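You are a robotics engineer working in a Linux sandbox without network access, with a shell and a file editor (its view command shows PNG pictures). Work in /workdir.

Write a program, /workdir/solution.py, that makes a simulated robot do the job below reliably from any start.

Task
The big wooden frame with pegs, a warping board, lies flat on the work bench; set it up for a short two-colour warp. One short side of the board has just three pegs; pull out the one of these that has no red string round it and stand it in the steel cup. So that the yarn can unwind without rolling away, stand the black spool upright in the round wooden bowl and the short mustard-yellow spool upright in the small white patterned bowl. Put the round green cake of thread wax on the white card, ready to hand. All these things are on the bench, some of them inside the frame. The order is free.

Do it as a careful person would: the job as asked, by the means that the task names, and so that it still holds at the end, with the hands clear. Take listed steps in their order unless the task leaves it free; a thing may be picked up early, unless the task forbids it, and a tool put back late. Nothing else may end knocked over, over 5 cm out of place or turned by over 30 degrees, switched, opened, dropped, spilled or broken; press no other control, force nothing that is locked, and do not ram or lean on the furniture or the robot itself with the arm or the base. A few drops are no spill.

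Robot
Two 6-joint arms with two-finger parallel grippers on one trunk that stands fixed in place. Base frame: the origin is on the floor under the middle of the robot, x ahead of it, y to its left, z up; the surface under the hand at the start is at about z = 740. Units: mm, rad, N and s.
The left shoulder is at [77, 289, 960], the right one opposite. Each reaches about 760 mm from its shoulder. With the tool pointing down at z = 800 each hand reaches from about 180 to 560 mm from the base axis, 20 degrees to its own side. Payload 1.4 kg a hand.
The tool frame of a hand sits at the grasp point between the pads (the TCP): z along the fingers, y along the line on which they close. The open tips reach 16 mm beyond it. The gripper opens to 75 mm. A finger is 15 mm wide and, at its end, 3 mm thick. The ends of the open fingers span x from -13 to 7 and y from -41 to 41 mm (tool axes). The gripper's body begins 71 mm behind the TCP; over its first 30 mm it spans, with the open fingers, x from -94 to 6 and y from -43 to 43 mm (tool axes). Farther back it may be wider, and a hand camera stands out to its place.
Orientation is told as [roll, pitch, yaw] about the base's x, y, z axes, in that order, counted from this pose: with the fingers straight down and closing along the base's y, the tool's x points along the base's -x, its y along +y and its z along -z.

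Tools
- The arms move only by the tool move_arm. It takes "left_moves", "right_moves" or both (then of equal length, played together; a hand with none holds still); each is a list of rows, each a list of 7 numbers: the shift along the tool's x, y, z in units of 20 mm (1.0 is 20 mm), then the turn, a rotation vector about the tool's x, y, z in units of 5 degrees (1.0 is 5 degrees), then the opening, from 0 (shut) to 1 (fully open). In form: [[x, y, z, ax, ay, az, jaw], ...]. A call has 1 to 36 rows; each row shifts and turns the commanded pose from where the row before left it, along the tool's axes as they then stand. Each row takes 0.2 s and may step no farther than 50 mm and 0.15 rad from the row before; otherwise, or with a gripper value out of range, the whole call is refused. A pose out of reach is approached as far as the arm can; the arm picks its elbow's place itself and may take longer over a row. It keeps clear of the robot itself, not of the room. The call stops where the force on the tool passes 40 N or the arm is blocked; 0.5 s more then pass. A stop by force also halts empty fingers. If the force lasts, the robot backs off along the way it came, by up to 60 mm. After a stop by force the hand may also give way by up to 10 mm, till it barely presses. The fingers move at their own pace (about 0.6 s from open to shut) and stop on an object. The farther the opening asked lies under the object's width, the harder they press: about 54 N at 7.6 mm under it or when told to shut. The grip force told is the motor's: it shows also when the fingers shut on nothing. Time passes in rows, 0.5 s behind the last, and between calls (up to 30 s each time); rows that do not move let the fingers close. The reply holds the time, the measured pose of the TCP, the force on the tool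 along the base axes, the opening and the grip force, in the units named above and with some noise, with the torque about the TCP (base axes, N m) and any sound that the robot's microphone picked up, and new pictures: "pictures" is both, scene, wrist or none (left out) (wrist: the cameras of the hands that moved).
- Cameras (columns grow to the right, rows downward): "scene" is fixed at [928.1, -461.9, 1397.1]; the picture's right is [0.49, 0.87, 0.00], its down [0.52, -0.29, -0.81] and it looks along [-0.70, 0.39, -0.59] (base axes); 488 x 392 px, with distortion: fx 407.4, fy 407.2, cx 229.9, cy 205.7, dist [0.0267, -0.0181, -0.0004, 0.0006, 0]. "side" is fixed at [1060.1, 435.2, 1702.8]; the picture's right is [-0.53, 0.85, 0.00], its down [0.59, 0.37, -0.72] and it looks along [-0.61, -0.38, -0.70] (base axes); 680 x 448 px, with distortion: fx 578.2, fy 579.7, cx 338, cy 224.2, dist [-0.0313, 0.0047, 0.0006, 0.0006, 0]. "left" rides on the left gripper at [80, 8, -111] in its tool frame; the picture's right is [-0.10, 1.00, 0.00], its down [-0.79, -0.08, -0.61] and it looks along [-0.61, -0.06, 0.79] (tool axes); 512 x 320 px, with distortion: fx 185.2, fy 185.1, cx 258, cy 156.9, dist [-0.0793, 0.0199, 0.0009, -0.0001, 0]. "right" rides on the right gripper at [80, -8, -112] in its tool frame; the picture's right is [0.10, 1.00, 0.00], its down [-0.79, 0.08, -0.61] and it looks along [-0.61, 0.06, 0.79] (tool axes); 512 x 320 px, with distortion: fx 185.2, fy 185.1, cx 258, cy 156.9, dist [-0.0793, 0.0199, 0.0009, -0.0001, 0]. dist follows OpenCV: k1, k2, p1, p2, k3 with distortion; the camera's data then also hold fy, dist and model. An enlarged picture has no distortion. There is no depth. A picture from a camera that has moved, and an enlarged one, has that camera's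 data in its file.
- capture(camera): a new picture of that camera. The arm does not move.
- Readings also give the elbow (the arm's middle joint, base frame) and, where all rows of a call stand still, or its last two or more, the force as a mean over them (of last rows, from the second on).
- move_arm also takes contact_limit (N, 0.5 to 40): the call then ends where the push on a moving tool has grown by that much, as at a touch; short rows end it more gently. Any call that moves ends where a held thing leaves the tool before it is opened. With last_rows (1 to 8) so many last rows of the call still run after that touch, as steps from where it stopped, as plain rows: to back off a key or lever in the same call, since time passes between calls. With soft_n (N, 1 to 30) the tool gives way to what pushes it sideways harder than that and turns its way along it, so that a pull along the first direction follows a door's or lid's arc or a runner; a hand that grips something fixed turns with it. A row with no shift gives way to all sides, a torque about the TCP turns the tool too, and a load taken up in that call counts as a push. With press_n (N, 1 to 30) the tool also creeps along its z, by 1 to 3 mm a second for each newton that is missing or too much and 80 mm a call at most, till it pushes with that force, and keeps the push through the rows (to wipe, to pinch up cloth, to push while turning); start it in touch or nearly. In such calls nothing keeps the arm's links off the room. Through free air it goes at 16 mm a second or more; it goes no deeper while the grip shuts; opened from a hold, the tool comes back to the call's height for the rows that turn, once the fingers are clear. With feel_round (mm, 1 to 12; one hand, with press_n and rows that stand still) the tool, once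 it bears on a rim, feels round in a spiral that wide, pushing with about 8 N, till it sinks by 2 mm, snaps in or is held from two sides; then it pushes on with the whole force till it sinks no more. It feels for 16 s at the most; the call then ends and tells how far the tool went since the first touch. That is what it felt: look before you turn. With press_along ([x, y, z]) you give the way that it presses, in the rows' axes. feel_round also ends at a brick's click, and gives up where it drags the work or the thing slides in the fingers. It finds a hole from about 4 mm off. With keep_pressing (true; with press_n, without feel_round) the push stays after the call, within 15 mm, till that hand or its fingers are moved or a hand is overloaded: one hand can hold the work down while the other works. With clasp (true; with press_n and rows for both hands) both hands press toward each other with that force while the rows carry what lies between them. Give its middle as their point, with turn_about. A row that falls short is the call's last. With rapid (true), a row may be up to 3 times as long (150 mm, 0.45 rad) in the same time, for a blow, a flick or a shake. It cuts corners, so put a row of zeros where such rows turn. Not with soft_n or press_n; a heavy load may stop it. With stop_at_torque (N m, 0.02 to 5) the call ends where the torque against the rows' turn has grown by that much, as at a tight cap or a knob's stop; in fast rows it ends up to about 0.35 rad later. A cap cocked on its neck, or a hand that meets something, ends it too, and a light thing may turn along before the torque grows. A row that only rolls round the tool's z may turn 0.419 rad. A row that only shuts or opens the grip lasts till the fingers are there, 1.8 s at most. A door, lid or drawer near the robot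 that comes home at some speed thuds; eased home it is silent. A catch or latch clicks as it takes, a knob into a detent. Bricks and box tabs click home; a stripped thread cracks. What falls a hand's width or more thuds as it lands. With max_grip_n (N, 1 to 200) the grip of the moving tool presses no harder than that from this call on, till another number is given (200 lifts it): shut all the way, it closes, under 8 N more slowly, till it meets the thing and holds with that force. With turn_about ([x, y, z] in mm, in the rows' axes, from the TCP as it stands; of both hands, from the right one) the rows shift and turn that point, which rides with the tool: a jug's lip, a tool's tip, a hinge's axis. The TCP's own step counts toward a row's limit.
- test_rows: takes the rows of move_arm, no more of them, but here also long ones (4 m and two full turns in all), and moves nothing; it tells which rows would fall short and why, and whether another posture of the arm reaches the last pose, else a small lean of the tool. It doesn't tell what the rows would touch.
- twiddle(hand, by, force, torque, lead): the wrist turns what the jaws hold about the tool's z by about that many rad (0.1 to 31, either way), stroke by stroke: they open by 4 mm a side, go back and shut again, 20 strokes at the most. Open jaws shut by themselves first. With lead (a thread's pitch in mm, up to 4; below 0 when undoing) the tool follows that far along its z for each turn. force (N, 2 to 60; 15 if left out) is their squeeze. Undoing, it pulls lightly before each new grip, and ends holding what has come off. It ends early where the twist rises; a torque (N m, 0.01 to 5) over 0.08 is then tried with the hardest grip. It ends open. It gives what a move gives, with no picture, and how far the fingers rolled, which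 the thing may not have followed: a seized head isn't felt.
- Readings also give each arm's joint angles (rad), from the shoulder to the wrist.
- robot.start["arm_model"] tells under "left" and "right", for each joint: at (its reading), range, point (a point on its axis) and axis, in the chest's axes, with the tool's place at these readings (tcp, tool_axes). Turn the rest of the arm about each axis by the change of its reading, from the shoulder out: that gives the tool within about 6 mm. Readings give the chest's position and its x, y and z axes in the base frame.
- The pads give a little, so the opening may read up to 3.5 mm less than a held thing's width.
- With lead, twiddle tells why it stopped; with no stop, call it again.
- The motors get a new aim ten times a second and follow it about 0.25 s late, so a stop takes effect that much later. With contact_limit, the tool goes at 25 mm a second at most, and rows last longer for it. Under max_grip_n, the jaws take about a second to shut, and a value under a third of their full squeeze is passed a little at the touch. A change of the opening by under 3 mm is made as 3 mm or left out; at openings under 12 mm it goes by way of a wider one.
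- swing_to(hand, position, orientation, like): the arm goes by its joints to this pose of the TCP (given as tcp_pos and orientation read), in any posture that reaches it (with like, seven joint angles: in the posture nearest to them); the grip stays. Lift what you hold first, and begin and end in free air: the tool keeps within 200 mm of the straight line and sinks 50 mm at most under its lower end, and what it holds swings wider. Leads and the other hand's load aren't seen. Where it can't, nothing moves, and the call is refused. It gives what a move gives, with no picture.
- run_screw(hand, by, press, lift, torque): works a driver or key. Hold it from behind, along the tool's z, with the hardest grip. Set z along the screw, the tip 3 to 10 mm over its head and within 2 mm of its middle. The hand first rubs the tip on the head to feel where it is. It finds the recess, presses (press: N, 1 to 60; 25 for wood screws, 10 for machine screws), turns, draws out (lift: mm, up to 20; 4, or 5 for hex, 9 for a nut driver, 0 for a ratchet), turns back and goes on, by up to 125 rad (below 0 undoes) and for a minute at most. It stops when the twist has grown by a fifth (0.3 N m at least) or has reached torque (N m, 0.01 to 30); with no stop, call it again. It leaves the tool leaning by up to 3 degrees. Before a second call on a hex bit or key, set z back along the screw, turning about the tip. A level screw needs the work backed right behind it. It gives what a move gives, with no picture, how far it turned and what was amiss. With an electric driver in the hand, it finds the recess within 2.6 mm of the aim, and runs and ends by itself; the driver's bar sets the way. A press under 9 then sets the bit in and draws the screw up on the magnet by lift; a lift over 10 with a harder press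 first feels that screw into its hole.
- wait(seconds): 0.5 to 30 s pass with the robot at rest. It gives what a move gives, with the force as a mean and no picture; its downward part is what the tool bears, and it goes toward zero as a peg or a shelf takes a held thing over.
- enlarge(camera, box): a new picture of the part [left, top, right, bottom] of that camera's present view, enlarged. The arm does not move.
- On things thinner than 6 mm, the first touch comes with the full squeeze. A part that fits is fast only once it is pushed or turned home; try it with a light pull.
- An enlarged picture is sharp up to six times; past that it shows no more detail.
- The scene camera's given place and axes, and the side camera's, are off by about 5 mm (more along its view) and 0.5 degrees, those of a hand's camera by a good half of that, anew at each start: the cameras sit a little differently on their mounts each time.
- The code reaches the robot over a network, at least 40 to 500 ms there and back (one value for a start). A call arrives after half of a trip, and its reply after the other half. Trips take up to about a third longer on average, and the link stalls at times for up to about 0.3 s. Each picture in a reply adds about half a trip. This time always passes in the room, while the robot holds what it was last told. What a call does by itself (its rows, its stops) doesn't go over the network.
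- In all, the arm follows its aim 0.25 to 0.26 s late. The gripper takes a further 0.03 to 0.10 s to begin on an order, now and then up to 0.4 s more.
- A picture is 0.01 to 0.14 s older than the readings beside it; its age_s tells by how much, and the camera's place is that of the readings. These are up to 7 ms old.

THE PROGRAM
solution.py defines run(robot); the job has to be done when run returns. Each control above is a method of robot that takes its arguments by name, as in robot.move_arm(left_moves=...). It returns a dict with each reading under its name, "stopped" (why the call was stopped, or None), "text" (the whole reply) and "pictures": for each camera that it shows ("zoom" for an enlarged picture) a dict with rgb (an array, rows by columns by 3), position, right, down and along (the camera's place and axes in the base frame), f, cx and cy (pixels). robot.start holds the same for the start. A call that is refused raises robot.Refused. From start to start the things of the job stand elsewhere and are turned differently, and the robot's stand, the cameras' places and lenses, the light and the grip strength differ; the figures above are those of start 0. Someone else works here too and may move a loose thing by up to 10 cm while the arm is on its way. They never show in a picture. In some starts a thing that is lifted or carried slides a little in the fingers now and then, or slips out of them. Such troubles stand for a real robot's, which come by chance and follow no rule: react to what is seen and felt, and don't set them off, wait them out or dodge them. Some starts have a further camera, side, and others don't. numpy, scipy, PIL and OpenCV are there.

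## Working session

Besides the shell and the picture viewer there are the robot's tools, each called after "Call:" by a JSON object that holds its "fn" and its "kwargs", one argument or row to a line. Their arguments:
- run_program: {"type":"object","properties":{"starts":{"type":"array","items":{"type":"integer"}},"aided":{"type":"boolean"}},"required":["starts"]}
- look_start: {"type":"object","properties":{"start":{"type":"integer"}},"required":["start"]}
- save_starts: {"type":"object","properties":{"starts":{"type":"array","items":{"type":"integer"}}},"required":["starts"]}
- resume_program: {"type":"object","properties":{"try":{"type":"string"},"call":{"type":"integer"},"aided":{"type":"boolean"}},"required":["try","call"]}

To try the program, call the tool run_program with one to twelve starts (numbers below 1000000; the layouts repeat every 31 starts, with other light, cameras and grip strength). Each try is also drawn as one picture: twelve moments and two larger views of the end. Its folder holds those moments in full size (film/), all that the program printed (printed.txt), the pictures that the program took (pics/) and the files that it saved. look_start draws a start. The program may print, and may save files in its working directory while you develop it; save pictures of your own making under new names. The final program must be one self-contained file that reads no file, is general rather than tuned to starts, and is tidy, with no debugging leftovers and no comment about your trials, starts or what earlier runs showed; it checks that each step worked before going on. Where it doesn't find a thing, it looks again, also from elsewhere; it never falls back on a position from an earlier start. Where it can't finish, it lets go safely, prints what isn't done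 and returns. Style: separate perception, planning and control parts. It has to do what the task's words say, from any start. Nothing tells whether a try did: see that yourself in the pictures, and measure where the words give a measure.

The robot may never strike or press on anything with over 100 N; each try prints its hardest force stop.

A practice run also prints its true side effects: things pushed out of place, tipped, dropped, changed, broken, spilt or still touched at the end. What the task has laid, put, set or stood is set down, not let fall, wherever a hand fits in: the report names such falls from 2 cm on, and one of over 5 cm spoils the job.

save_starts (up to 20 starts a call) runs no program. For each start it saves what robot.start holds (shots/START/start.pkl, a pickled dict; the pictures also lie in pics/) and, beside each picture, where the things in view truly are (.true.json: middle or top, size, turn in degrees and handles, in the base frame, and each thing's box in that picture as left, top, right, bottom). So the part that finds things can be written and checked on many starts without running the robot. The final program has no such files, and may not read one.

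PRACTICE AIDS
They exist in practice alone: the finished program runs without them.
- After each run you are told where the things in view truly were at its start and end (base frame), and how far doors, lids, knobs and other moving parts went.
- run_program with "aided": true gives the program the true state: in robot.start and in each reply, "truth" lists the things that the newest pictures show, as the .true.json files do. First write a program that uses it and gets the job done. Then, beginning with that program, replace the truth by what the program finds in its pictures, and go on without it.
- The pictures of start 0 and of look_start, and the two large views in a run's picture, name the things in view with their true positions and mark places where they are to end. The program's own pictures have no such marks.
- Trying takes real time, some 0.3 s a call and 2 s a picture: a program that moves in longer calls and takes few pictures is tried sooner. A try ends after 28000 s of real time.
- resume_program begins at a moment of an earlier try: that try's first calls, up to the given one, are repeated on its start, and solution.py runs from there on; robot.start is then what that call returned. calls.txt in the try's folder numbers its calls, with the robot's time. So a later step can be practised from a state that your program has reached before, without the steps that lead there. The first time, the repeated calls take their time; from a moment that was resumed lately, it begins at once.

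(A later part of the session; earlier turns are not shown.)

```bash
cd /workdir; ls; wc -l parts/*; cat dev/build.sh; cat parts/0_head.py parts/1_models.py
```

```text
dev
parts
pics
runs
shots
solution.py
start0
viz
  127 parts/0_head.py
  314 parts/1_models.py
  257 parts/2_view.py
  421 parts/3_world.py
  197 parts/4_plan.py
  392 parts/5_control.py
 1708 total
cat /workdir/parts/[0-9]_*.py > /workdir/dev/prog.py
if [ "$1" = final ]; then cp /workdir/dev/prog.py /workdir/solution.py
else python - <<'P'
h=open('/workdir/dev/hooks.py').read().replace("exec(open('/workdir/dev/traces.py').read())",open('/workdir/dev/traces.py').read())
open('/workdir/dev/devsol.py','w').write(open('/workdir/dev/prog.py').read()+h)
P
[ "$1" = dev ] && cp /workdir/dev/devsol.py /workdir/solution.py
fi
true
"""Set up a warping board: idle peg into the cup, spools into their bowls, wax onto the card.

Perception fits shape models to the pictures; the wooden frame serves as the landmark that tells
where each camera, and so each hand, truly is.  Planning picks an arm, a grasp and a way that are
in reach and clear of everything known.  Control moves in short legs, looks after each one and
checks every step.  Units are mm, rad and N; poses are 4x4 matrices in the base frame.
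"""
import contextlib
import itertools
from collections import namedtuple

import cv2
import numpy as np
from scipy.spatial import ConvexHull
from scipy.spatial.transform import Rotation

BENCH_Z = 740.0
UP = np.array([0.0, 0.0, 1.0])
FLAT = 1 - UP
SIDES = ("left", "right")
FULL_OPENING = 75.0


# ======================================================================================
# Geometry
# ======================================================================================

def length(v):
    return np.linalg.norm(v, axis=-1)


def unit(v):
    return v / np.maximum(length(v), 1e-9)[..., None]


def dot(a, b):
    return np.sum(a * b, axis=-1)


def spin(vector):
    return Rotation.from_rotvec(vector).as_matrix()


def frame(rotation=np.eye(3), origin=(0, 0, 0)):
    pose = np.eye(4)
    pose[:3, :3], pose[:3, 3] = rotation, origin
    return pose


def inverse(pose):
    return frame(pose[:3, :3].T, -pose[:3, :3].T @ pose[:3, 3])


def to_world(pose, points):
    """Points given in the pose's axes, in the base frame; a stack of poses gives a stack of results."""
    origin = pose[:3, 3] if pose.ndim == 2 else pose[..., None, :3, 3]
    return np.asarray(points) @ np.swapaxes(pose[..., :3, :3], -1, -2) + origin


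def to_local(pose, points):
    return (np.asarray(points) - pose[:3, 3]) @ pose[:3, :3]


def shifted(pose, shift):
    return frame(pose[:3, :3], pose[:3, 3] + shift)


def twisted(pose, twist, pivot=None):
    """The pose turned by twist[:3] about the pivot (its own origin by default), shifted by twist[3:].

    Stacks of poses or of twists give a stack.
    """
    pivot = pose[..., :3, 3] if pivot is None else pivot
    move = np.zeros(twist.shape[:-1] + (4, 4)) + np.eye(4)
    move[..., :3, :3] = spin(twist[..., :3].reshape(-1, 3)).reshape(twist.shape[:-1] + (3, 3))
    move[..., :3, 3] = pivot - dot(move[..., :3, :3], pivot[..., None, :]) + twist[..., 3:]
    return move @ pose


def twist_between(start, end):
    turn = Rotation.from_matrix(end[:3, :3] @ start[:3, :3].T).as_rotvec()
    return np.concatenate([turn, end[:3, 3] - start[:3, 3]])


def between(start, end, shares):
    """The poses at these shares of the straight way from start to end."""
    return twisted(start, np.outer(shares, twist_between(start, end)))


def sampled(way, count):
    """That many poses on each leg of the way."""
    return np.vstack([between(a, b, np.linspace(0, 1, count)) for a, b in zip(way, way[1:])])


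def tool_axes(roll, pitch, yaw):
    return Rotation.from_euler("xyz", [roll, pitch, yaw]).as_matrix() @ np.diag([-1.0, 1.0, -1.0])


def angle_from_up(direction):
    return np.arccos(np.clip(direction[2], -1, 1))


def grid(*axes):
    return np.stack(np.meshgrid(*axes, indexing="ij"), -1).reshape(-1, len(axes)).astype(float)


def ring(radius, height, count=24):
    angles = np.arange(count) * 2 * np.pi / count
    return np.column_stack([radius * np.cos(angles), radius * np.sin(angles), np.full(count, height)])


def slack(turn, shift, axes=np.eye(3)):
    """Standard deviations of a pose about and along these axes, as the factor of a covariance."""
    return np.kron(np.eye(2), axes) * np.concatenate([np.broadcast_to(turn, 3), np.broadcast_to(shift, 3)])


def across(direction):
    """Two unit vectors square to the direction(s) and to each other."""
    first = unit(np.cross(direction, [0.31, 0.95, 0.04]))
    return first, np.cross(direction, first)


def box_distance(beyond):
    """Signed distance from a box, given how far the point lies beyond it along each axis."""
    return length(np.maximum(beyond, 0)) + np.minimum(beyond.max(-1), 0)


# ======================================================================================
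# Models of the things and of the robot
# ======================================================================================

# Mean and spread of (log R/G, log B/G, log G), counted from the colour of the bench top.
COLOURS = {
    "bench": ((0, 0, -0.1), (0.06, 0.09, 0.40)),
    "beech": ((0.27, -0.25, -0.40), (0.07, 0.17, 0.50)),
    "hole": ((0.08, 0.10, -1.70), (0.25, 0.30, 0.50)),
    "mustard": ((0.11, -0.68, -0.75), (0.07, 0.18, 0.45)),
    "black": ((-0.15, 0.34, -2.10), (0.13, 0.15, 0.50)),
    "green": ((-0.43, -0.18, -0.25), (0.09, 0.13, 0.50)),
    "white": ((-0.17, 0.30, 0.25), (0.06, 0.08, 0.45)),
    "paper": ((-0.19, 0.30, 0.40), (0.05, 0.06, 0.35)),
    "walnut": ((0.18, -0.05, -1.05), (0.07, 0.14, 0.25)),
    "steel": ((-0.04, -0.02, -0.65), (0.06, 0.09, 0.35)),
}

Outline = namedtuple("Outline", "colour points tangents outward")


def silhouette(colour, vertices, eye, count=64):
    """Evenly spaced points on the outline of a convex solid as it is seen from the eye."""
    middle = vertices.mean(0)
    sight = unit(middle - eye)
    rays = vertices - eye
    flat = rays @ np.column_stack(across(sight)) / np.maximum(rays @ sight, 5)[:, None]
    order = cv2.convexHull((1000 * flat).astype(np.float32), returnPoints=False).ravel()
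    order = np.append(order, order[0])
    run = np.append(0, np.cumsum(length(np.diff(flat[order], axis=0))))
    at = (np.arange(count) + 0.5) * run[-1] / count
    piece = np.searchsorted(run, at) - 1
    start, end = vertices[order[piece]], vertices[order[piece + 1]]
    points = start + (end - start) * ((at - run[piece]) / np.diff(run)[piece])[:, None]
    return Outline(colour, points, unit(end - start), unit(points - middle))


class Shape:
    """A convex solid with its origin under its middle; a vessel also has a floor and a mouth."""

    def __init__(self, colour, layers, floor=None, mouth_colour=None):
        self.colour, self.floor, self.mouth_colour = colour, floor, mouth_colour
        self.vertices = layers.reshape(-1, 3)
        self.height = self.vertices[:, 2].max()
        self.radius = length(self.vertices[:, :2]).max()
        self.tall = self.height > 2 * self.radius
        self.mouth = layers[-1] * [0.945, 0.945, 1]
        self.pieces = [layers[:, ::3].reshape(-1, 3)] if len(layers) > 1 else []
        if floor:
            self.pieces = [np.roll(layers, -i, axis=1)[:, :4:3].reshape(-1, 3) for i in range(0, 36, 3)]


def turned(*profile):
    """The rings of a solid of revolution, from (radius, height) pairs."""
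    return np.array([ring(radius, height, 36) for radius, height in profile])


SHAPES = {
    "peg": Shape("beech", turned((7.4, 0), (7.4, 174), (6.2, 176))),
    "cup": Shape("steel", turned((30, 0), (32.3, 5), (35, 115)), floor=4, mouth_colour="black"),
    "black spool": Shape("black", turned((15.5, 0), (20.3, 6), (22.2, 18), (22.2, 96), (20.4, 106), (13, 113))),
    "mustard spool": Shape("mustard", turned((18, 0), (22.8, 5), (24.4, 15), (23.3, 60), (21.6, 70), (11, 77))),
    "wooden bowl": Shape("walnut", turned((29, 0), (45.6, 16), (54.8, 36), (59.6, 59)), floor=7),
    "white bowl": Shape("white", turned((24, 0), (37.5, 10), (45, 28), (50, 56)), floor=4),
    "wax": Shape("green", turned((16, 0), (18.6, 2), (18.5, 13), (14.5, 16))),
    "card": Shape("paper", grid([-38, 38], [-63.5, 63.5], [0.3])[None]),
}
SHAPES["fixed peg"] = SHAPES["peg"]

GOALS = {"wax": "card", "black spool": "wooden bowl", "mustard spool": "white bowl", "peg": "cup"}

STANDING = slack(0, [1, 1, 0])
LYING = slack([0, 0, 0.02], [1, 1, 0])
LEANING = slack([0.015, 0.015, 0], [1, 1, 0.5])
IN_HOLE = slack(0, [0, 0, 0.1])

# A pose in which a thing may be set down, the height of the rim around it, and how the thing may move there.
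Seat = namedtuple("Seat", "pose rim freedom")


def lying_pose(shape):
    """The pose in which the shape lies along the x axis with its middle over the origin."""
    return frame(spin([0, np.pi / 2, 0]), [-shape.height / 2, 0, shape.radius])


class Body:
    """A thing of known shape at an estimated pose, with the ways in which its support lets it move."""

    def __init__(self, name, pose, freedom=STANDING):
        self.name, self.pose, self.freedom, self.shape = name, pose, freedom, SHAPES[name]

    @property
    def foot(self):
        return self.pose[:3, 3]

    @property
    def axis(self):
        return self.pose[:3, 2]

    @property
    def middle(self):
        return self.foot + self.axis * self.shape.height / 2

    pivot = middle

    @property
    def upright(self):
        """Whether it stands rather than lies."""
        return self.axis[2] > 0.7

    @property
    def floor(self):
        """The middle of the face on which something stands that is put in or on the thing."""
        return self.foot + self.axis * (self.shape.floor or self.shape.height)

    @property
    def seat(self):
        rim = self.foot[2] + self.shape.height - self.floor[2]
        return Seat(frame(origin=self.floor), rim, LEANING if self.shape.floor else STANDING)

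    def pieces(self):
        return [to_world(self.pose, piece) for piece in self.shape.pieces]

    def outlines(self, eye):
        found = [silhouette(self.shape.colour, to_world(self.pose, self.shape.vertices), eye)]
        mouth = to_world(self.pose, self.shape.mouth)
        if self.shape.mouth_colour and unit(eye - mouth[0]) @ self.axis > 0.15:
            found.append(silhouette(self.shape.mouth_colour, mouth, eye))
        return found

    def spheres(self):
        """Spheres (x, y, z, radius) in the thing's own axes that fill it."""
        height, radius = self.shape.height, self.shape.radius
        if not self.shape.tall:
            return np.column_stack([ring(radius - height / 2, height / 2, 6), np.full(6, height / 2)])
        return grid([0], [0], np.linspace(radius, height - radius, int(height / radius / 1.5) + 1), [radius])

    def distance(self, points):
        """Signed distance of the points from the thing, taken as a cylinder or, if a vessel, as a tube."""
        local = to_local(self.pose, points)
        half = self.shape.height / 2
        outside = length(local[..., :2]) - self.shape.radius
        if self.shape.floor:
            outside = np.maximum(outside, -4 - outside)
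        return box_distance(np.stack([outside, np.abs(local[..., 2] - half) - half], -1))


# The frame, in its own axes: the origin is the first hole on top of the three-peg side, x runs
# along that side and y toward the other short side.  A rail is given by two opposite corners.
RAILS = np.array([
    [[-86, -20.2, -40], [494, 21, 0]],
    [[-86, 860, -40], [494, 901.5, 0]],
    [[-53.4, -42, -39.7], [-13.2, 923, 2]],
    [[430.6, -42, -38.7], [470.8, 923, 2]],
])
PEG_HOLES = grid(69.0 * np.arange(7), [0.4], [0])
OTHER_HOLES = grid([-33.3], 56.4 + 173.6 * np.arange(3), [2])
HOLE_RADIUS, HOLE_DEPTH = 7.3, 31.5
FRAME_AT_REST = frame(spin([-0.0240, -0.0107, 0]), [0, 0, BENCH_Z + 65.3])


class Board:
    """The wooden frame: four rails with holes."""

    name = "frame"

    def __init__(self, pose):
        self.pose = pose

    @property
    def pivot(self):
        return self.pose[:3, 3]

    def pieces(self):
        for low, high in RAILS:
            step = np.where(high - low > 100, (high - low) / 16, 0)
            for i in range(16):
                yield to_world(self.pose, grid(*zip(low + i * step, high - (15 - i) * step)))

    def outlines(self, eye):
        eye, axes = to_local(self.pose, eye), np.eye(3)
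        parts = {"beech": [], "hole": []}
        for low, high in RAILS:
            along = int(np.argmax(high - low))
            sideways, middle, half = axes[1 - along], (low + high) / 2, (high - low) / 2
            for out, up in itertools.product((sideways, -sideways), (UP, -UP)):
                corner = middle + (out + up) * (half - 0.4)
                if ((eye - corner) @ out > 0) != ((eye - corner) @ up > 0):
                    points = corner + np.outer(np.arange(80 - half[along], half[along] - 80, 9), axes[along])
                    parts["beech"].append(np.broadcast_arrays(points, axes[along], out + up))
        spokes = ring(1, 0, 10)
        for hole in np.vstack([PEG_HOLES, OTHER_HOLES]):
            if unit(eye - hole)[2] > 0.3:
                parts["hole"].append((hole + HOLE_RADIUS * spokes - 0.5 * UP, np.cross(UP, spokes), spokes))
        merged = {colour: np.concatenate(found, axis=1) @ self.pose[:3, :3].T
                  for colour, found in parts.items() if found}
        return [Outline(colour, points + self.pivot, *rest) for colour, (points, *rest) in merged.items()]

    def probes(self, eye):
        """Points that should look like the rails (weight 1) and points just beside them (weight -1)."""
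        points = []
        for low, high in RAILS:
            along = np.eye(3)[np.argmax(high - low)]
            middles = (low + high) / 2 + np.outer(np.linspace(-0.38, 0.38, 24), along * (high - low))
            beside = unit(np.cross(along, middles - to_local(self.pose, eye)))
            half_width = 20 * np.abs(beside).sum(axis=1, keepdims=True)
            points.append(np.stack([middles + k * half_width * beside for k in (-1.5, -0.6, 0.6, 1.5)], 1))
        points = np.vstack(points).reshape(-1, 3)
        return to_world(self.pose, points), np.tile([-1, 1, 1, -1], len(points) // 4)

    def peg_pose(self, hole):
        return self.pose @ frame(origin=PEG_HOLES[hole] - HOLE_DEPTH * UP)

    def distance(self, points):
        local = to_local(self.pose, points)[..., None, :]
        return box_distance(np.maximum(RAILS[:, 0] - local, local - RAILS[:, 1])).min(-1)


def finger_vertices(opening, sign):
    """Corners of one wedge-shaped finger in the tool's axes."""
    tip = grid([-13, 7], sign * (opening / 2 + np.array([0, 3.5])), [16])
    root = grid([-94, 7], sign * (opening / 2 + np.array([0, 27])), [-71])
    return np.vstack([tip, root])


def finger_spheres(opening):
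    """Spheres (x, y, z, radius) in the tool's axes that fill the fingers."""
    wedge = [(14, (-10, 4), 2), (2, (-14, 3), 3.5), (-14, (-24, -10, 2), 5.5),
             (-40, (-48, -24, -2), 9), (-66, (-84, -58, -32, -6), 13.5)]
    return np.array([(x, sign * (opening / 2 + radius), z, radius)
                     for z, xs, radius in wedge for x in xs for sign in (-1, 1)])


PALM_BOX = grid([-94, 6], [-64, 64], [-68, -135])
HAND_SPHERES = np.vstack([
    grid([-80, -44, -8], [-32, 0, 32], [-87], [16]),
    grid([-44], [0], [-115, -150, -190], [32]), [(-100, 0, -166, 42), (-44, 0, -240, 48)],
    grid([0, 20, 40, 60], [0], [-122], [10]), [(86, 0, -119, 24)],
])
TRUNK = np.array([[-200, -430, 0], [120, 430, 950]])

Posture = namedtuple("Posture", "angles points twists")


class Linkage:
    """An arm's kinematics: a turning base, three parallel joints and a wrist with two joints."""

    ELBOW_RANGE = (0.55, 2.72)
    SOFTNESS = np.array([1, 1, 1, 2, 8, 8])

    def __init__(self, start, side):
        model = start["arm_model"][side]
        chest = frame(np.transpose(start["chest axes"]), start["chest position"])
        moving = np.diff(model["range"])[:, 0] > 0
        points = to_world(chest, np.array(model["point"])[moving])
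        axes = unit(np.array(model["axis"])[moving] @ chest[:3, :3].T)
        tool = chest @ frame(Rotation.from_matrix(np.transpose(model["tool_axes"])).as_matrix(), model["tcp"])
        wrist = points[5] + axes[5] * ((points[4] - points[5]) @ axes[5])
        self.wrist = to_local(tool, wrist)
        self.base = points[0] * FLAT + points[1] * UP
        self.links = length(np.diff([self.base, *points[1:4], wrist], axis=0))
        own = self.posture(tool)
        signs = np.sign(dot(own.twists[:, :3], axes))
        travel = np.array(model["range"])[moving]
        travel[2] = self.ELBOW_RANGE
        travel -= np.array(model["at"])[moving, None]
        self.limits = np.sort(own.angles[:, None] + signs[:, None] * travel, axis=1)

    def posture(self, poses):
        """The joints' angles and places, and the twist that each gives the tool, at a pose or a stack of them."""
        offset, upper, fore, last = self.links
        pointing, wrist = poses[..., :3, 2], poses[..., :3, :3] @ self.wrist + poses[..., :3, 3]
        radial = unit((wrist - self.base) * FLAT)
        normal = np.cross(UP, radial)
        link = unit(pointing - normal * dot(pointing, normal)[..., None])
        swivel = np.cross(link, normal)
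        shoulder, knuckle = self.base + offset * radial, wrist - last * link
        span = knuckle - shoulder
        bend = np.arccos(np.clip((dot(span, span) - upper ** 2 - fore ** 2) / (2 * upper * fore), -1, 1))
        lean = (np.arctan2(dot(span, radial), span[..., 2])
                - np.arctan2(fore * np.sin(bend), upper + fore * np.cos(bend)))
        elbow = shoulder + upper * (np.sin(lean)[..., None] * radial + np.cos(lean)[..., None] * UP)
        angles = [np.arctan2(radial[..., 1], radial[..., 0]), lean, bend,
                  np.arctan2(dot(link, radial), link[..., 2]) % (2 * np.pi) - lean - bend,
                  np.arcsin(np.clip(dot(np.cross(link, pointing), swivel), -1, 1)),
                  np.arctan2(dot(swivel, poses[..., :3, 1]), -dot(swivel, poses[..., :3, 0]))]
        points = np.stack(np.broadcast_arrays(self.base, shoulder, elbow, knuckle, wrist, wrist), -2)
        axes = np.stack(np.broadcast_arrays(UP, normal, normal, normal, swivel, pointing), -2)
        twists = np.concatenate([axes, np.cross(axes, poses[..., None, :3, 3] - points)], -1)
        return Posture(np.stack(angles, -1), points, twists)

    def stray(self, pose, direction):
        """The twist off its line that the soft arm makes for each mm that a force bends it in this direction."""
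        twists = self.posture(pose).twists
        bend = (self.SOFTNESS * (twists[:, 3:] @ direction)) @ twists
        return bend / (bend[3:] @ direction) - np.append(np.zeros(3), direction)

    def margin(self, poses):
        """How far the most strained joint is from its limit; below 0 the pose is out of reach."""
        angles = self.posture(poses).angles
        return np.minimum(angles - self.limits[:, 0], self.limits[:, 1] - angles).min(-1)

    def spheres(self, pose):
        """Spheres that fill the upper arm and the forearm."""
        joints = self.posture(pose).points
        points = np.vstack([np.linspace(joints[1], joints[2], 7), np.linspace(joints[2], joints[3], 7)])
        return np.column_stack([points, np.full(len(points), 48.0)])


def placed(poses, spheres):
    """Spheres that are given in the axes of the pose (or of each of a stack), in the base frame."""
    centres = to_world(poses, spheres[:, :3])
    return np.concatenate([centres, np.broadcast_to(spheres[:, 3:], centres.shape[:-1] + (1,))], -1)
```

```bash
cd /workdir; cat parts/2_view.py
```

```text
# ======================================================================================
# Perception: single pictures
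# ======================================================================================

Edges = namedtuple("Edges", "points offsets quality gradients")
USUAL_BENCH_TINT = np.array([0.27, -0.42, 4.7])


def camera_pose(picture):
    axes = np.column_stack([picture["right"], picture["down"], picture["along"]])
    return frame(Rotation.from_matrix(axes).as_matrix(), picture["position"])


class View:
    """A picture with its lens, the camera's estimated pose and a map of what hides what."""

    def __init__(self, picture, pose, bench_tint):
        self.pose, self.bench_tint = pose, bench_tint
        self.pivot = self.eye
        self.focal = np.array([picture["f"], picture.get("fy", picture["f"])])
        self.centre = np.array([picture["cx"], picture["cy"]]) - 0.5
        self.distortion = np.array(picture.get("dist", np.zeros(5)))
        self.rgb = cv2.GaussianBlur(np.asarray(picture["rgb"], np.float32), (0, 0), 0.7)
        self.size = np.array(self.rgb.shape[1::-1])
        red, green, blue = np.moveaxis(np.log(self.rgb + 6), -1, 0)
        self.tint = np.dstack([red - green, blue - green, green])
        self._likeness = {}
        self.map_solids([], [])

    @property
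    def eye(self):
        return self.pose[:3, 3]

    def project(self, points):
        """Pixels of the points, and whether they lie in the picture."""
        local = to_local(self.pose, points)
        flat = local[..., :2] / np.maximum(local[..., 2:], 1e-3)
        x, y = flat[..., 0], flat[..., 1]
        k1, k2, p1, p2 = self.distortion[:4]
        r2 = np.minimum(x * x + y * y, 4)
        skew = np.stack([2 * p1 * x * y + p2 * (r2 + 2 * x * x), p1 * (r2 + 2 * y * y) + 2 * p2 * x * y], -1)
        pixels = flat * (1 + r2 * (k1 + k2 * r2))[..., None] + skew * (r2 < 4)[..., None]
        pixels = pixels * self.focal + self.centre
        inside = (local[..., 2] > 15) & (r2 < 3.5) & ((pixels > 2) & (pixels < self.size - 3)).all(-1)
        return pixels, inside

    def scale(self, point):
        """Pixels per mm at the point."""
        return self.focal[0] / length(point - self.eye)

    @staticmethod
    def sample(image, pixels, method=cv2.INTER_LINEAR):
        count, width = pixels.size // 2, 1024
        places = np.zeros((count // width + 1, width, 2), np.float32)
        places.reshape(-1, 2)[:count] = np.clip(pixels.reshape(-1, 2), -9, 9999)
        values = cv2.remap(image, places, None, method, borderMode=cv2.BORDER_REPLICATE)
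        return values.reshape((-1,) + image.shape[2:])[:count].reshape(pixels.shape[:-1] + image.shape[2:])

    def rays(self, pixels):
        lens = np.diag([*self.focal, 1]) + np.outer([*self.centre, 0], UP)
        flat = cv2.undistortPoints(pixels[:, None].astype(np.float32), lens, self.distortion)[:, 0]
        return unit(np.column_stack([flat, np.ones(len(flat))])) @ self.pose[:3, :3].T

    def _covered(self, corners):
        """The pixels, as (column, row), in and just around the convex hull of the corners."""
        hull = cv2.convexHull(np.round(np.clip(corners, -3000, 3000)).astype(np.int32))
        mask = cv2.polylines(np.zeros(self.rgb.shape[:2], np.uint8), [hull], True, 1, 4)
        pixels = cv2.findNonZero(cv2.fillConvexPoly(mask, hull, 1))
        return np.zeros((0, 2), int) if pixels is None else pixels.reshape(-1, 2)

    def _draw(self, name, pixels, depths):
        """Each pixel keeps the nearest depth, whose it is, and the nearest depth of any other solid."""
        label = self.labels.setdefault(name, len(self.labels) + 1)
        near, owner, other = self.depths[pixels[:, 1], pixels[:, 0]].T
        self.depths[pixels[:, 1], pixels[:, 0]] = np.column_stack([
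            np.minimum(near, depths), np.where(depths < near, label, owner),
            np.where(owner == label, other, np.minimum(other, np.maximum(near, depths)))])

    def map_solids(self, pieces, spheres):
        """Draws convex pieces, given as (name, hull), and the arms' spheres into a map of depths."""
        self.labels, self.depths = {}, np.full(self.rgb.shape, 1e5, np.float32)
        for name, hull in pieces:
            ahead = hull.points[to_local(self.pose, hull.points)[:, 2] > 15]
            pixels = self._covered(self.project(ahead)[0]) if len(ahead) > 2 else ()
            heights = hull.equations @ np.append(self.eye, 1)
            if len(pixels) and heights.max() > 0:
                slopes = np.maximum(-self.rays(pixels) @ hull.equations[heights > 0, :3].T, 1e-3)
                depths = (heights[heights > 0] / slopes).max(1)
                self._draw(name, pixels, np.minimum(depths, length(ahead - self.eye).max()))
        for *centre, radius in spheres:
            depth = to_local(self.pose, centre)[2]
            if depth > 1.5 * radius:
                disc = self.project(centre)[0] + ring(self.focal[0] * radius / depth, 0, 12)[:, :2]
                self._draw("arms", self._covered(disc), length(centre - self.eye) - radius)

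    def visible(self, points, name=None):
        """Pixels of the points, and whether they are in sight; the named solid does not hide them."""
        pixels, inside = self.project(points)
        near, owner, other = np.moveaxis(self.sample(self.depths, pixels, cv2.INTER_NEAREST), -1, 0)
        front = np.where(owner == self.labels.get(name, 0), other, near)
        return pixels, inside & (front > length(points - self.eye) - 3)

    def balance(self):
        """Takes the bench's colour in this picture as the reference for all other colours."""
        pixels, seen = self.visible(grid(np.arange(230, 700, 6), np.arange(-520, 520, 6), [BENCH_Z]))
        tints, expected = self.sample(self.tint, pixels[seen]), self.bench_tint
        for width in (0.08, 0.06, 0.05, 0.04, 0.04):
            weights = np.exp(-0.5 * (((tints - self.bench_tint) / [width, 1.5 * width, 0.45]) ** 2).sum(1))
            self.bench_tint = (weights @ tints + 20 * expected) / (weights.sum() + 20)
        self._likeness = {}

    def likeness(self, colour):
        """For each pixel, from 0 to 1, how well it matches the named colour."""
        if colour not in self._likeness:
            mean, spread = COLOURS[colour]
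            off = (self.tint - np.float32(self.bench_tint + mean)) / np.float32(spread)
            self._likeness[colour] = 1 / (1 + (dot(off, off) / 6) ** 2)
        return self._likeness[colour]

    def edges(self, outline, name, reach):
        """Looks across the outline, up to reach pixels, for the border of the outline's colour."""
        pixels, seen = self.visible(outline.points, name)
        points, pixels = outline.points[seen], pixels[seen]
        if not len(points):
            return Edges(points, np.zeros(0), np.zeros(0), points)
        slopes = (self.project(points[:, None] + 0.1 * np.eye(3))[0] - pixels[:, None]) / 0.1
        along = unit(np.einsum("ni,nij->nj", outline.tangents[seen], slopes))
        normals = along[:, ::-1] * [1, -1]
        normals *= np.sign(np.einsum("ni,nij,nj->n", outline.outward[seen], slopes, normals))[:, None]

        steps = np.arange(-np.ceil(reach) - 3, np.ceil(reach) + 3.1, 0.5)
        strips = (pixels[:, None, None] + steps[:, None, None] * normals[:, None, None]
                  + np.array([-1, 0, 1])[:, None] * along[:, None, None])
        rgb = self.sample(self.rgb, strips).mean(2)
        like = self.sample(self.likeness(outline.colour), strips).mean(2)
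        change = (rgb[:, 5:-3] - rgb[:, 3:-5]) / ((rgb[:, 8:] + rgb[:, :-8]) / 2 + 10)
        red, green, blue = np.moveaxis(change, -1, 0)
        strength = np.sqrt(9 * (red - green) ** 2 + 4 * (blue - green) ** 2 + green ** 2)
        fitting = np.clip(like[:, :-8] - like[:, 8:], 0, 1) + 0.15 * like[:, :-8] + 0.05
        steps = steps[5:-5]
        before, peak, after = strength[:, :-2], strength[:, 1:-1], strength[:, 2:]
        quality = ((peak >= before) & (peak > after)) * np.minimum(peak / 0.15, 1) * fitting[:, 1:-1]
        best = np.arange(len(points)), np.argmax(quality * np.exp(-0.85 * (steps / reach) ** 2), 1)
        bend = np.minimum(before[best] - 2 * peak[best] + after[best], -1e-9)
        offsets = steps[best[1]] + np.clip(0.25 * (before[best] - after[best]) / bend, -0.5, 0.5)
        return Edges(points, offsets, np.minimum(quality[best], 1), np.einsum("nij,nj->ni", slopes, normals))


def refine(views, bodies, free, reaches):
    """Moves the free cameras and bodies till the bodies' outlines lie on the edges in the pictures.

    free maps a view or a body to the factor of its pose's prior covariance; the edges are sought
    within each of the reaches in turn.  Returns the covariance that is left for each free pose.
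    """
    first = {item: (item.pose, item.pivot.copy()) for item in free}
    slots = {item: slice(6 * i, 6 * i + 6) for i, item in enumerate(free)}
    state, information = np.zeros(6 * len(free)), np.eye(6 * len(free))
    for reach in reaches:
        rows, offsets, quality, noise = [], [], [], []
        for view, body in itertools.product(views, bodies):
            for outline in body.outlines(view.eye) if view in free or body in free else ():
                edges = view.edges(outline, body.name, reach)
                row = np.zeros((len(edges.offsets), len(state)))
                for item, sign in ((body, 1), (view, -1)):
                    if item in free:
                        lever = np.cross(edges.points - first[item][1], edges.gradients)
                        row[:, slots[item]] = sign * np.hstack([lever, edges.gradients]) @ free[item]
                rows.append(row)
                offsets.append(edges.offsets)
                quality.append(edges.quality)
                noise.append(np.hypot(max(0.5, reach / 3), 0.5 * length(edges.gradients)))
        rows, offsets, quality, noise = map(np.concatenate, (rows, offsets, quality, noise))
        step = np.zeros(len(state))
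        for _ in range(4):
            weights = 0.3 * quality / (noise ** 2 + (offsets - rows @ step) ** 2)
            information = rows.T @ (rows * weights[:, None]) + np.eye(len(state))
            step = np.linalg.solve(information, rows.T @ (weights * offsets) - state)
        state += step
        for item, (pose, pivot) in first.items():
            item.pose = twisted(pose, free[item] @ state[slots[item]], pivot)
    left = np.linalg.inv(information)
    return {item: free[item] @ left[slot, slot] @ free[item].T for item, slot in slots.items()}


def edge_support(view, body):
    """The share of the body's outline that is in sight, and how well the picture bears that part out."""
    outlines = body.outlines(view.eye)
    _, offsets, quality, gradients = map(np.concatenate, zip(*(view.edges(o, body.name, 3) for o in outlines)))
    close = np.abs(offsets) < np.hypot(1.2, 1.2 * length(gradients))
    share = len(quality) / sum(len(outline.points) for outline in outlines)
    return share, float(np.sum(np.minimum(2.5 * quality, 1) * close) / max(len(quality), 1))


def colour_support(view, body, shifts):
    """For the body moved by each of the shifts: the share in sight, and how much its colour stands out."""
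    shape = body.shape
    vertices = to_world(body.pose, shape.mouth if shape.mouth_colour else shape.vertices)
    middles = vertices.mean(0) + shifts
    vertices = (vertices - vertices.mean(0))[::3 if len(vertices) > 12 else 1]
    first, second = across(unit(middles - view.eye))
    spokes = ring(1, 0, 12)
    outward = spokes[:, :1] * first[:, None] + spokes[:, 1:2] * second[:, None]
    rim = vertices[np.argmax(outward.astype(np.float32) @ vertices.T.astype(np.float32), -1)]
    between_corners = (rim + np.roll(rim, 1, axis=1)) / 2
    within = np.hstack([0.75 * rim[:, ::2], 0.75 * between_corners[:, 1::2], 0.35 * rim[:, ::2]])
    around = np.hstack([rim + 9 * outward, between_corners + 9 * unit(outward + np.roll(outward, 1, axis=1))])
    means, shares = [], []
    for offsets in (within, around):
        pixels, seen = view.visible(middles[:, None] + offsets, body.name)
        like = view.sample(view.likeness(shape.mouth_colour or shape.colour), pixels)
        means.append(((like * seen).sum(1) + 0.3) / (seen.sum(1) + 1))
        shares.append(seen.mean(1))
    return np.minimum(*shares), means[0] - means[1]


def weight_of(view, point):
    """Pictures count the less the coarser they show the point."""
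    return np.minimum(1.0, view.scale(point) / 0.45) ** 2


def evidence(views, body):
    """How many full sights of the body the pictures give, and how well they bear it out, from 0 to 1."""
    sights = support = 0.0
    for view in views:
        share, edges = edge_support(view, body)
        if body.name == "peg":  # Its colour tells little against the bench or in the shade of the cup.
            colour = 1.3 * edges
        else:
            colour = colour_support(view, body, np.zeros((1, 3)))[1][0] / 0.6
        weight = weight_of(view, body.middle) * share ** 2
        sights += weight
        support += weight * (edges + np.clip(colour, 0, 1)) / 2
    return sights, support / max(sights, 1e-6)


def string_redness(view, peg):
    """How much redder than its bare wood the reddest band round the peg's lower part is; None if hidden."""
    facing = unit(np.cross(np.cross(peg.axis, view.eye - peg.middle), peg.axis))
    spokes = spin(np.outer(np.linspace(-0.8, 0.8, 9), peg.axis)) @ facing
    heights = np.arange(HOLE_DEPTH + 4, HOLE_DEPTH + 60, 0.3)
    pixels, seen = view.visible(peg.foot + heights[:, None, None] * peg.axis + 8 * spokes, peg.name)
    if seen.mean() < 0.9:
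        return None
    redness = view.sample(view.tint, pixels)[..., :2].sum(-1)
    return np.median(redness.max(0) - np.median(redness, axis=0))


def frame_contrast(view, board, moves):
    """How well the rails stand out in the picture if the frame is moved in each of these ways."""
    points, weights = board.probes(view.eye)
    like = cv2.GaussianBlur(view.likeness("beech"), (0, 0), 1.5) - 0.4
    scores = []
    for chunk in np.array_split(moves, len(moves) // 1000 + 1):
        pixels, seen = view.visible(to_world(chunk, points), board.name)
        scores.append((view.sample(like, pixels) * seen) @ weights / len(weights))
    return np.concatenate(scores)
```

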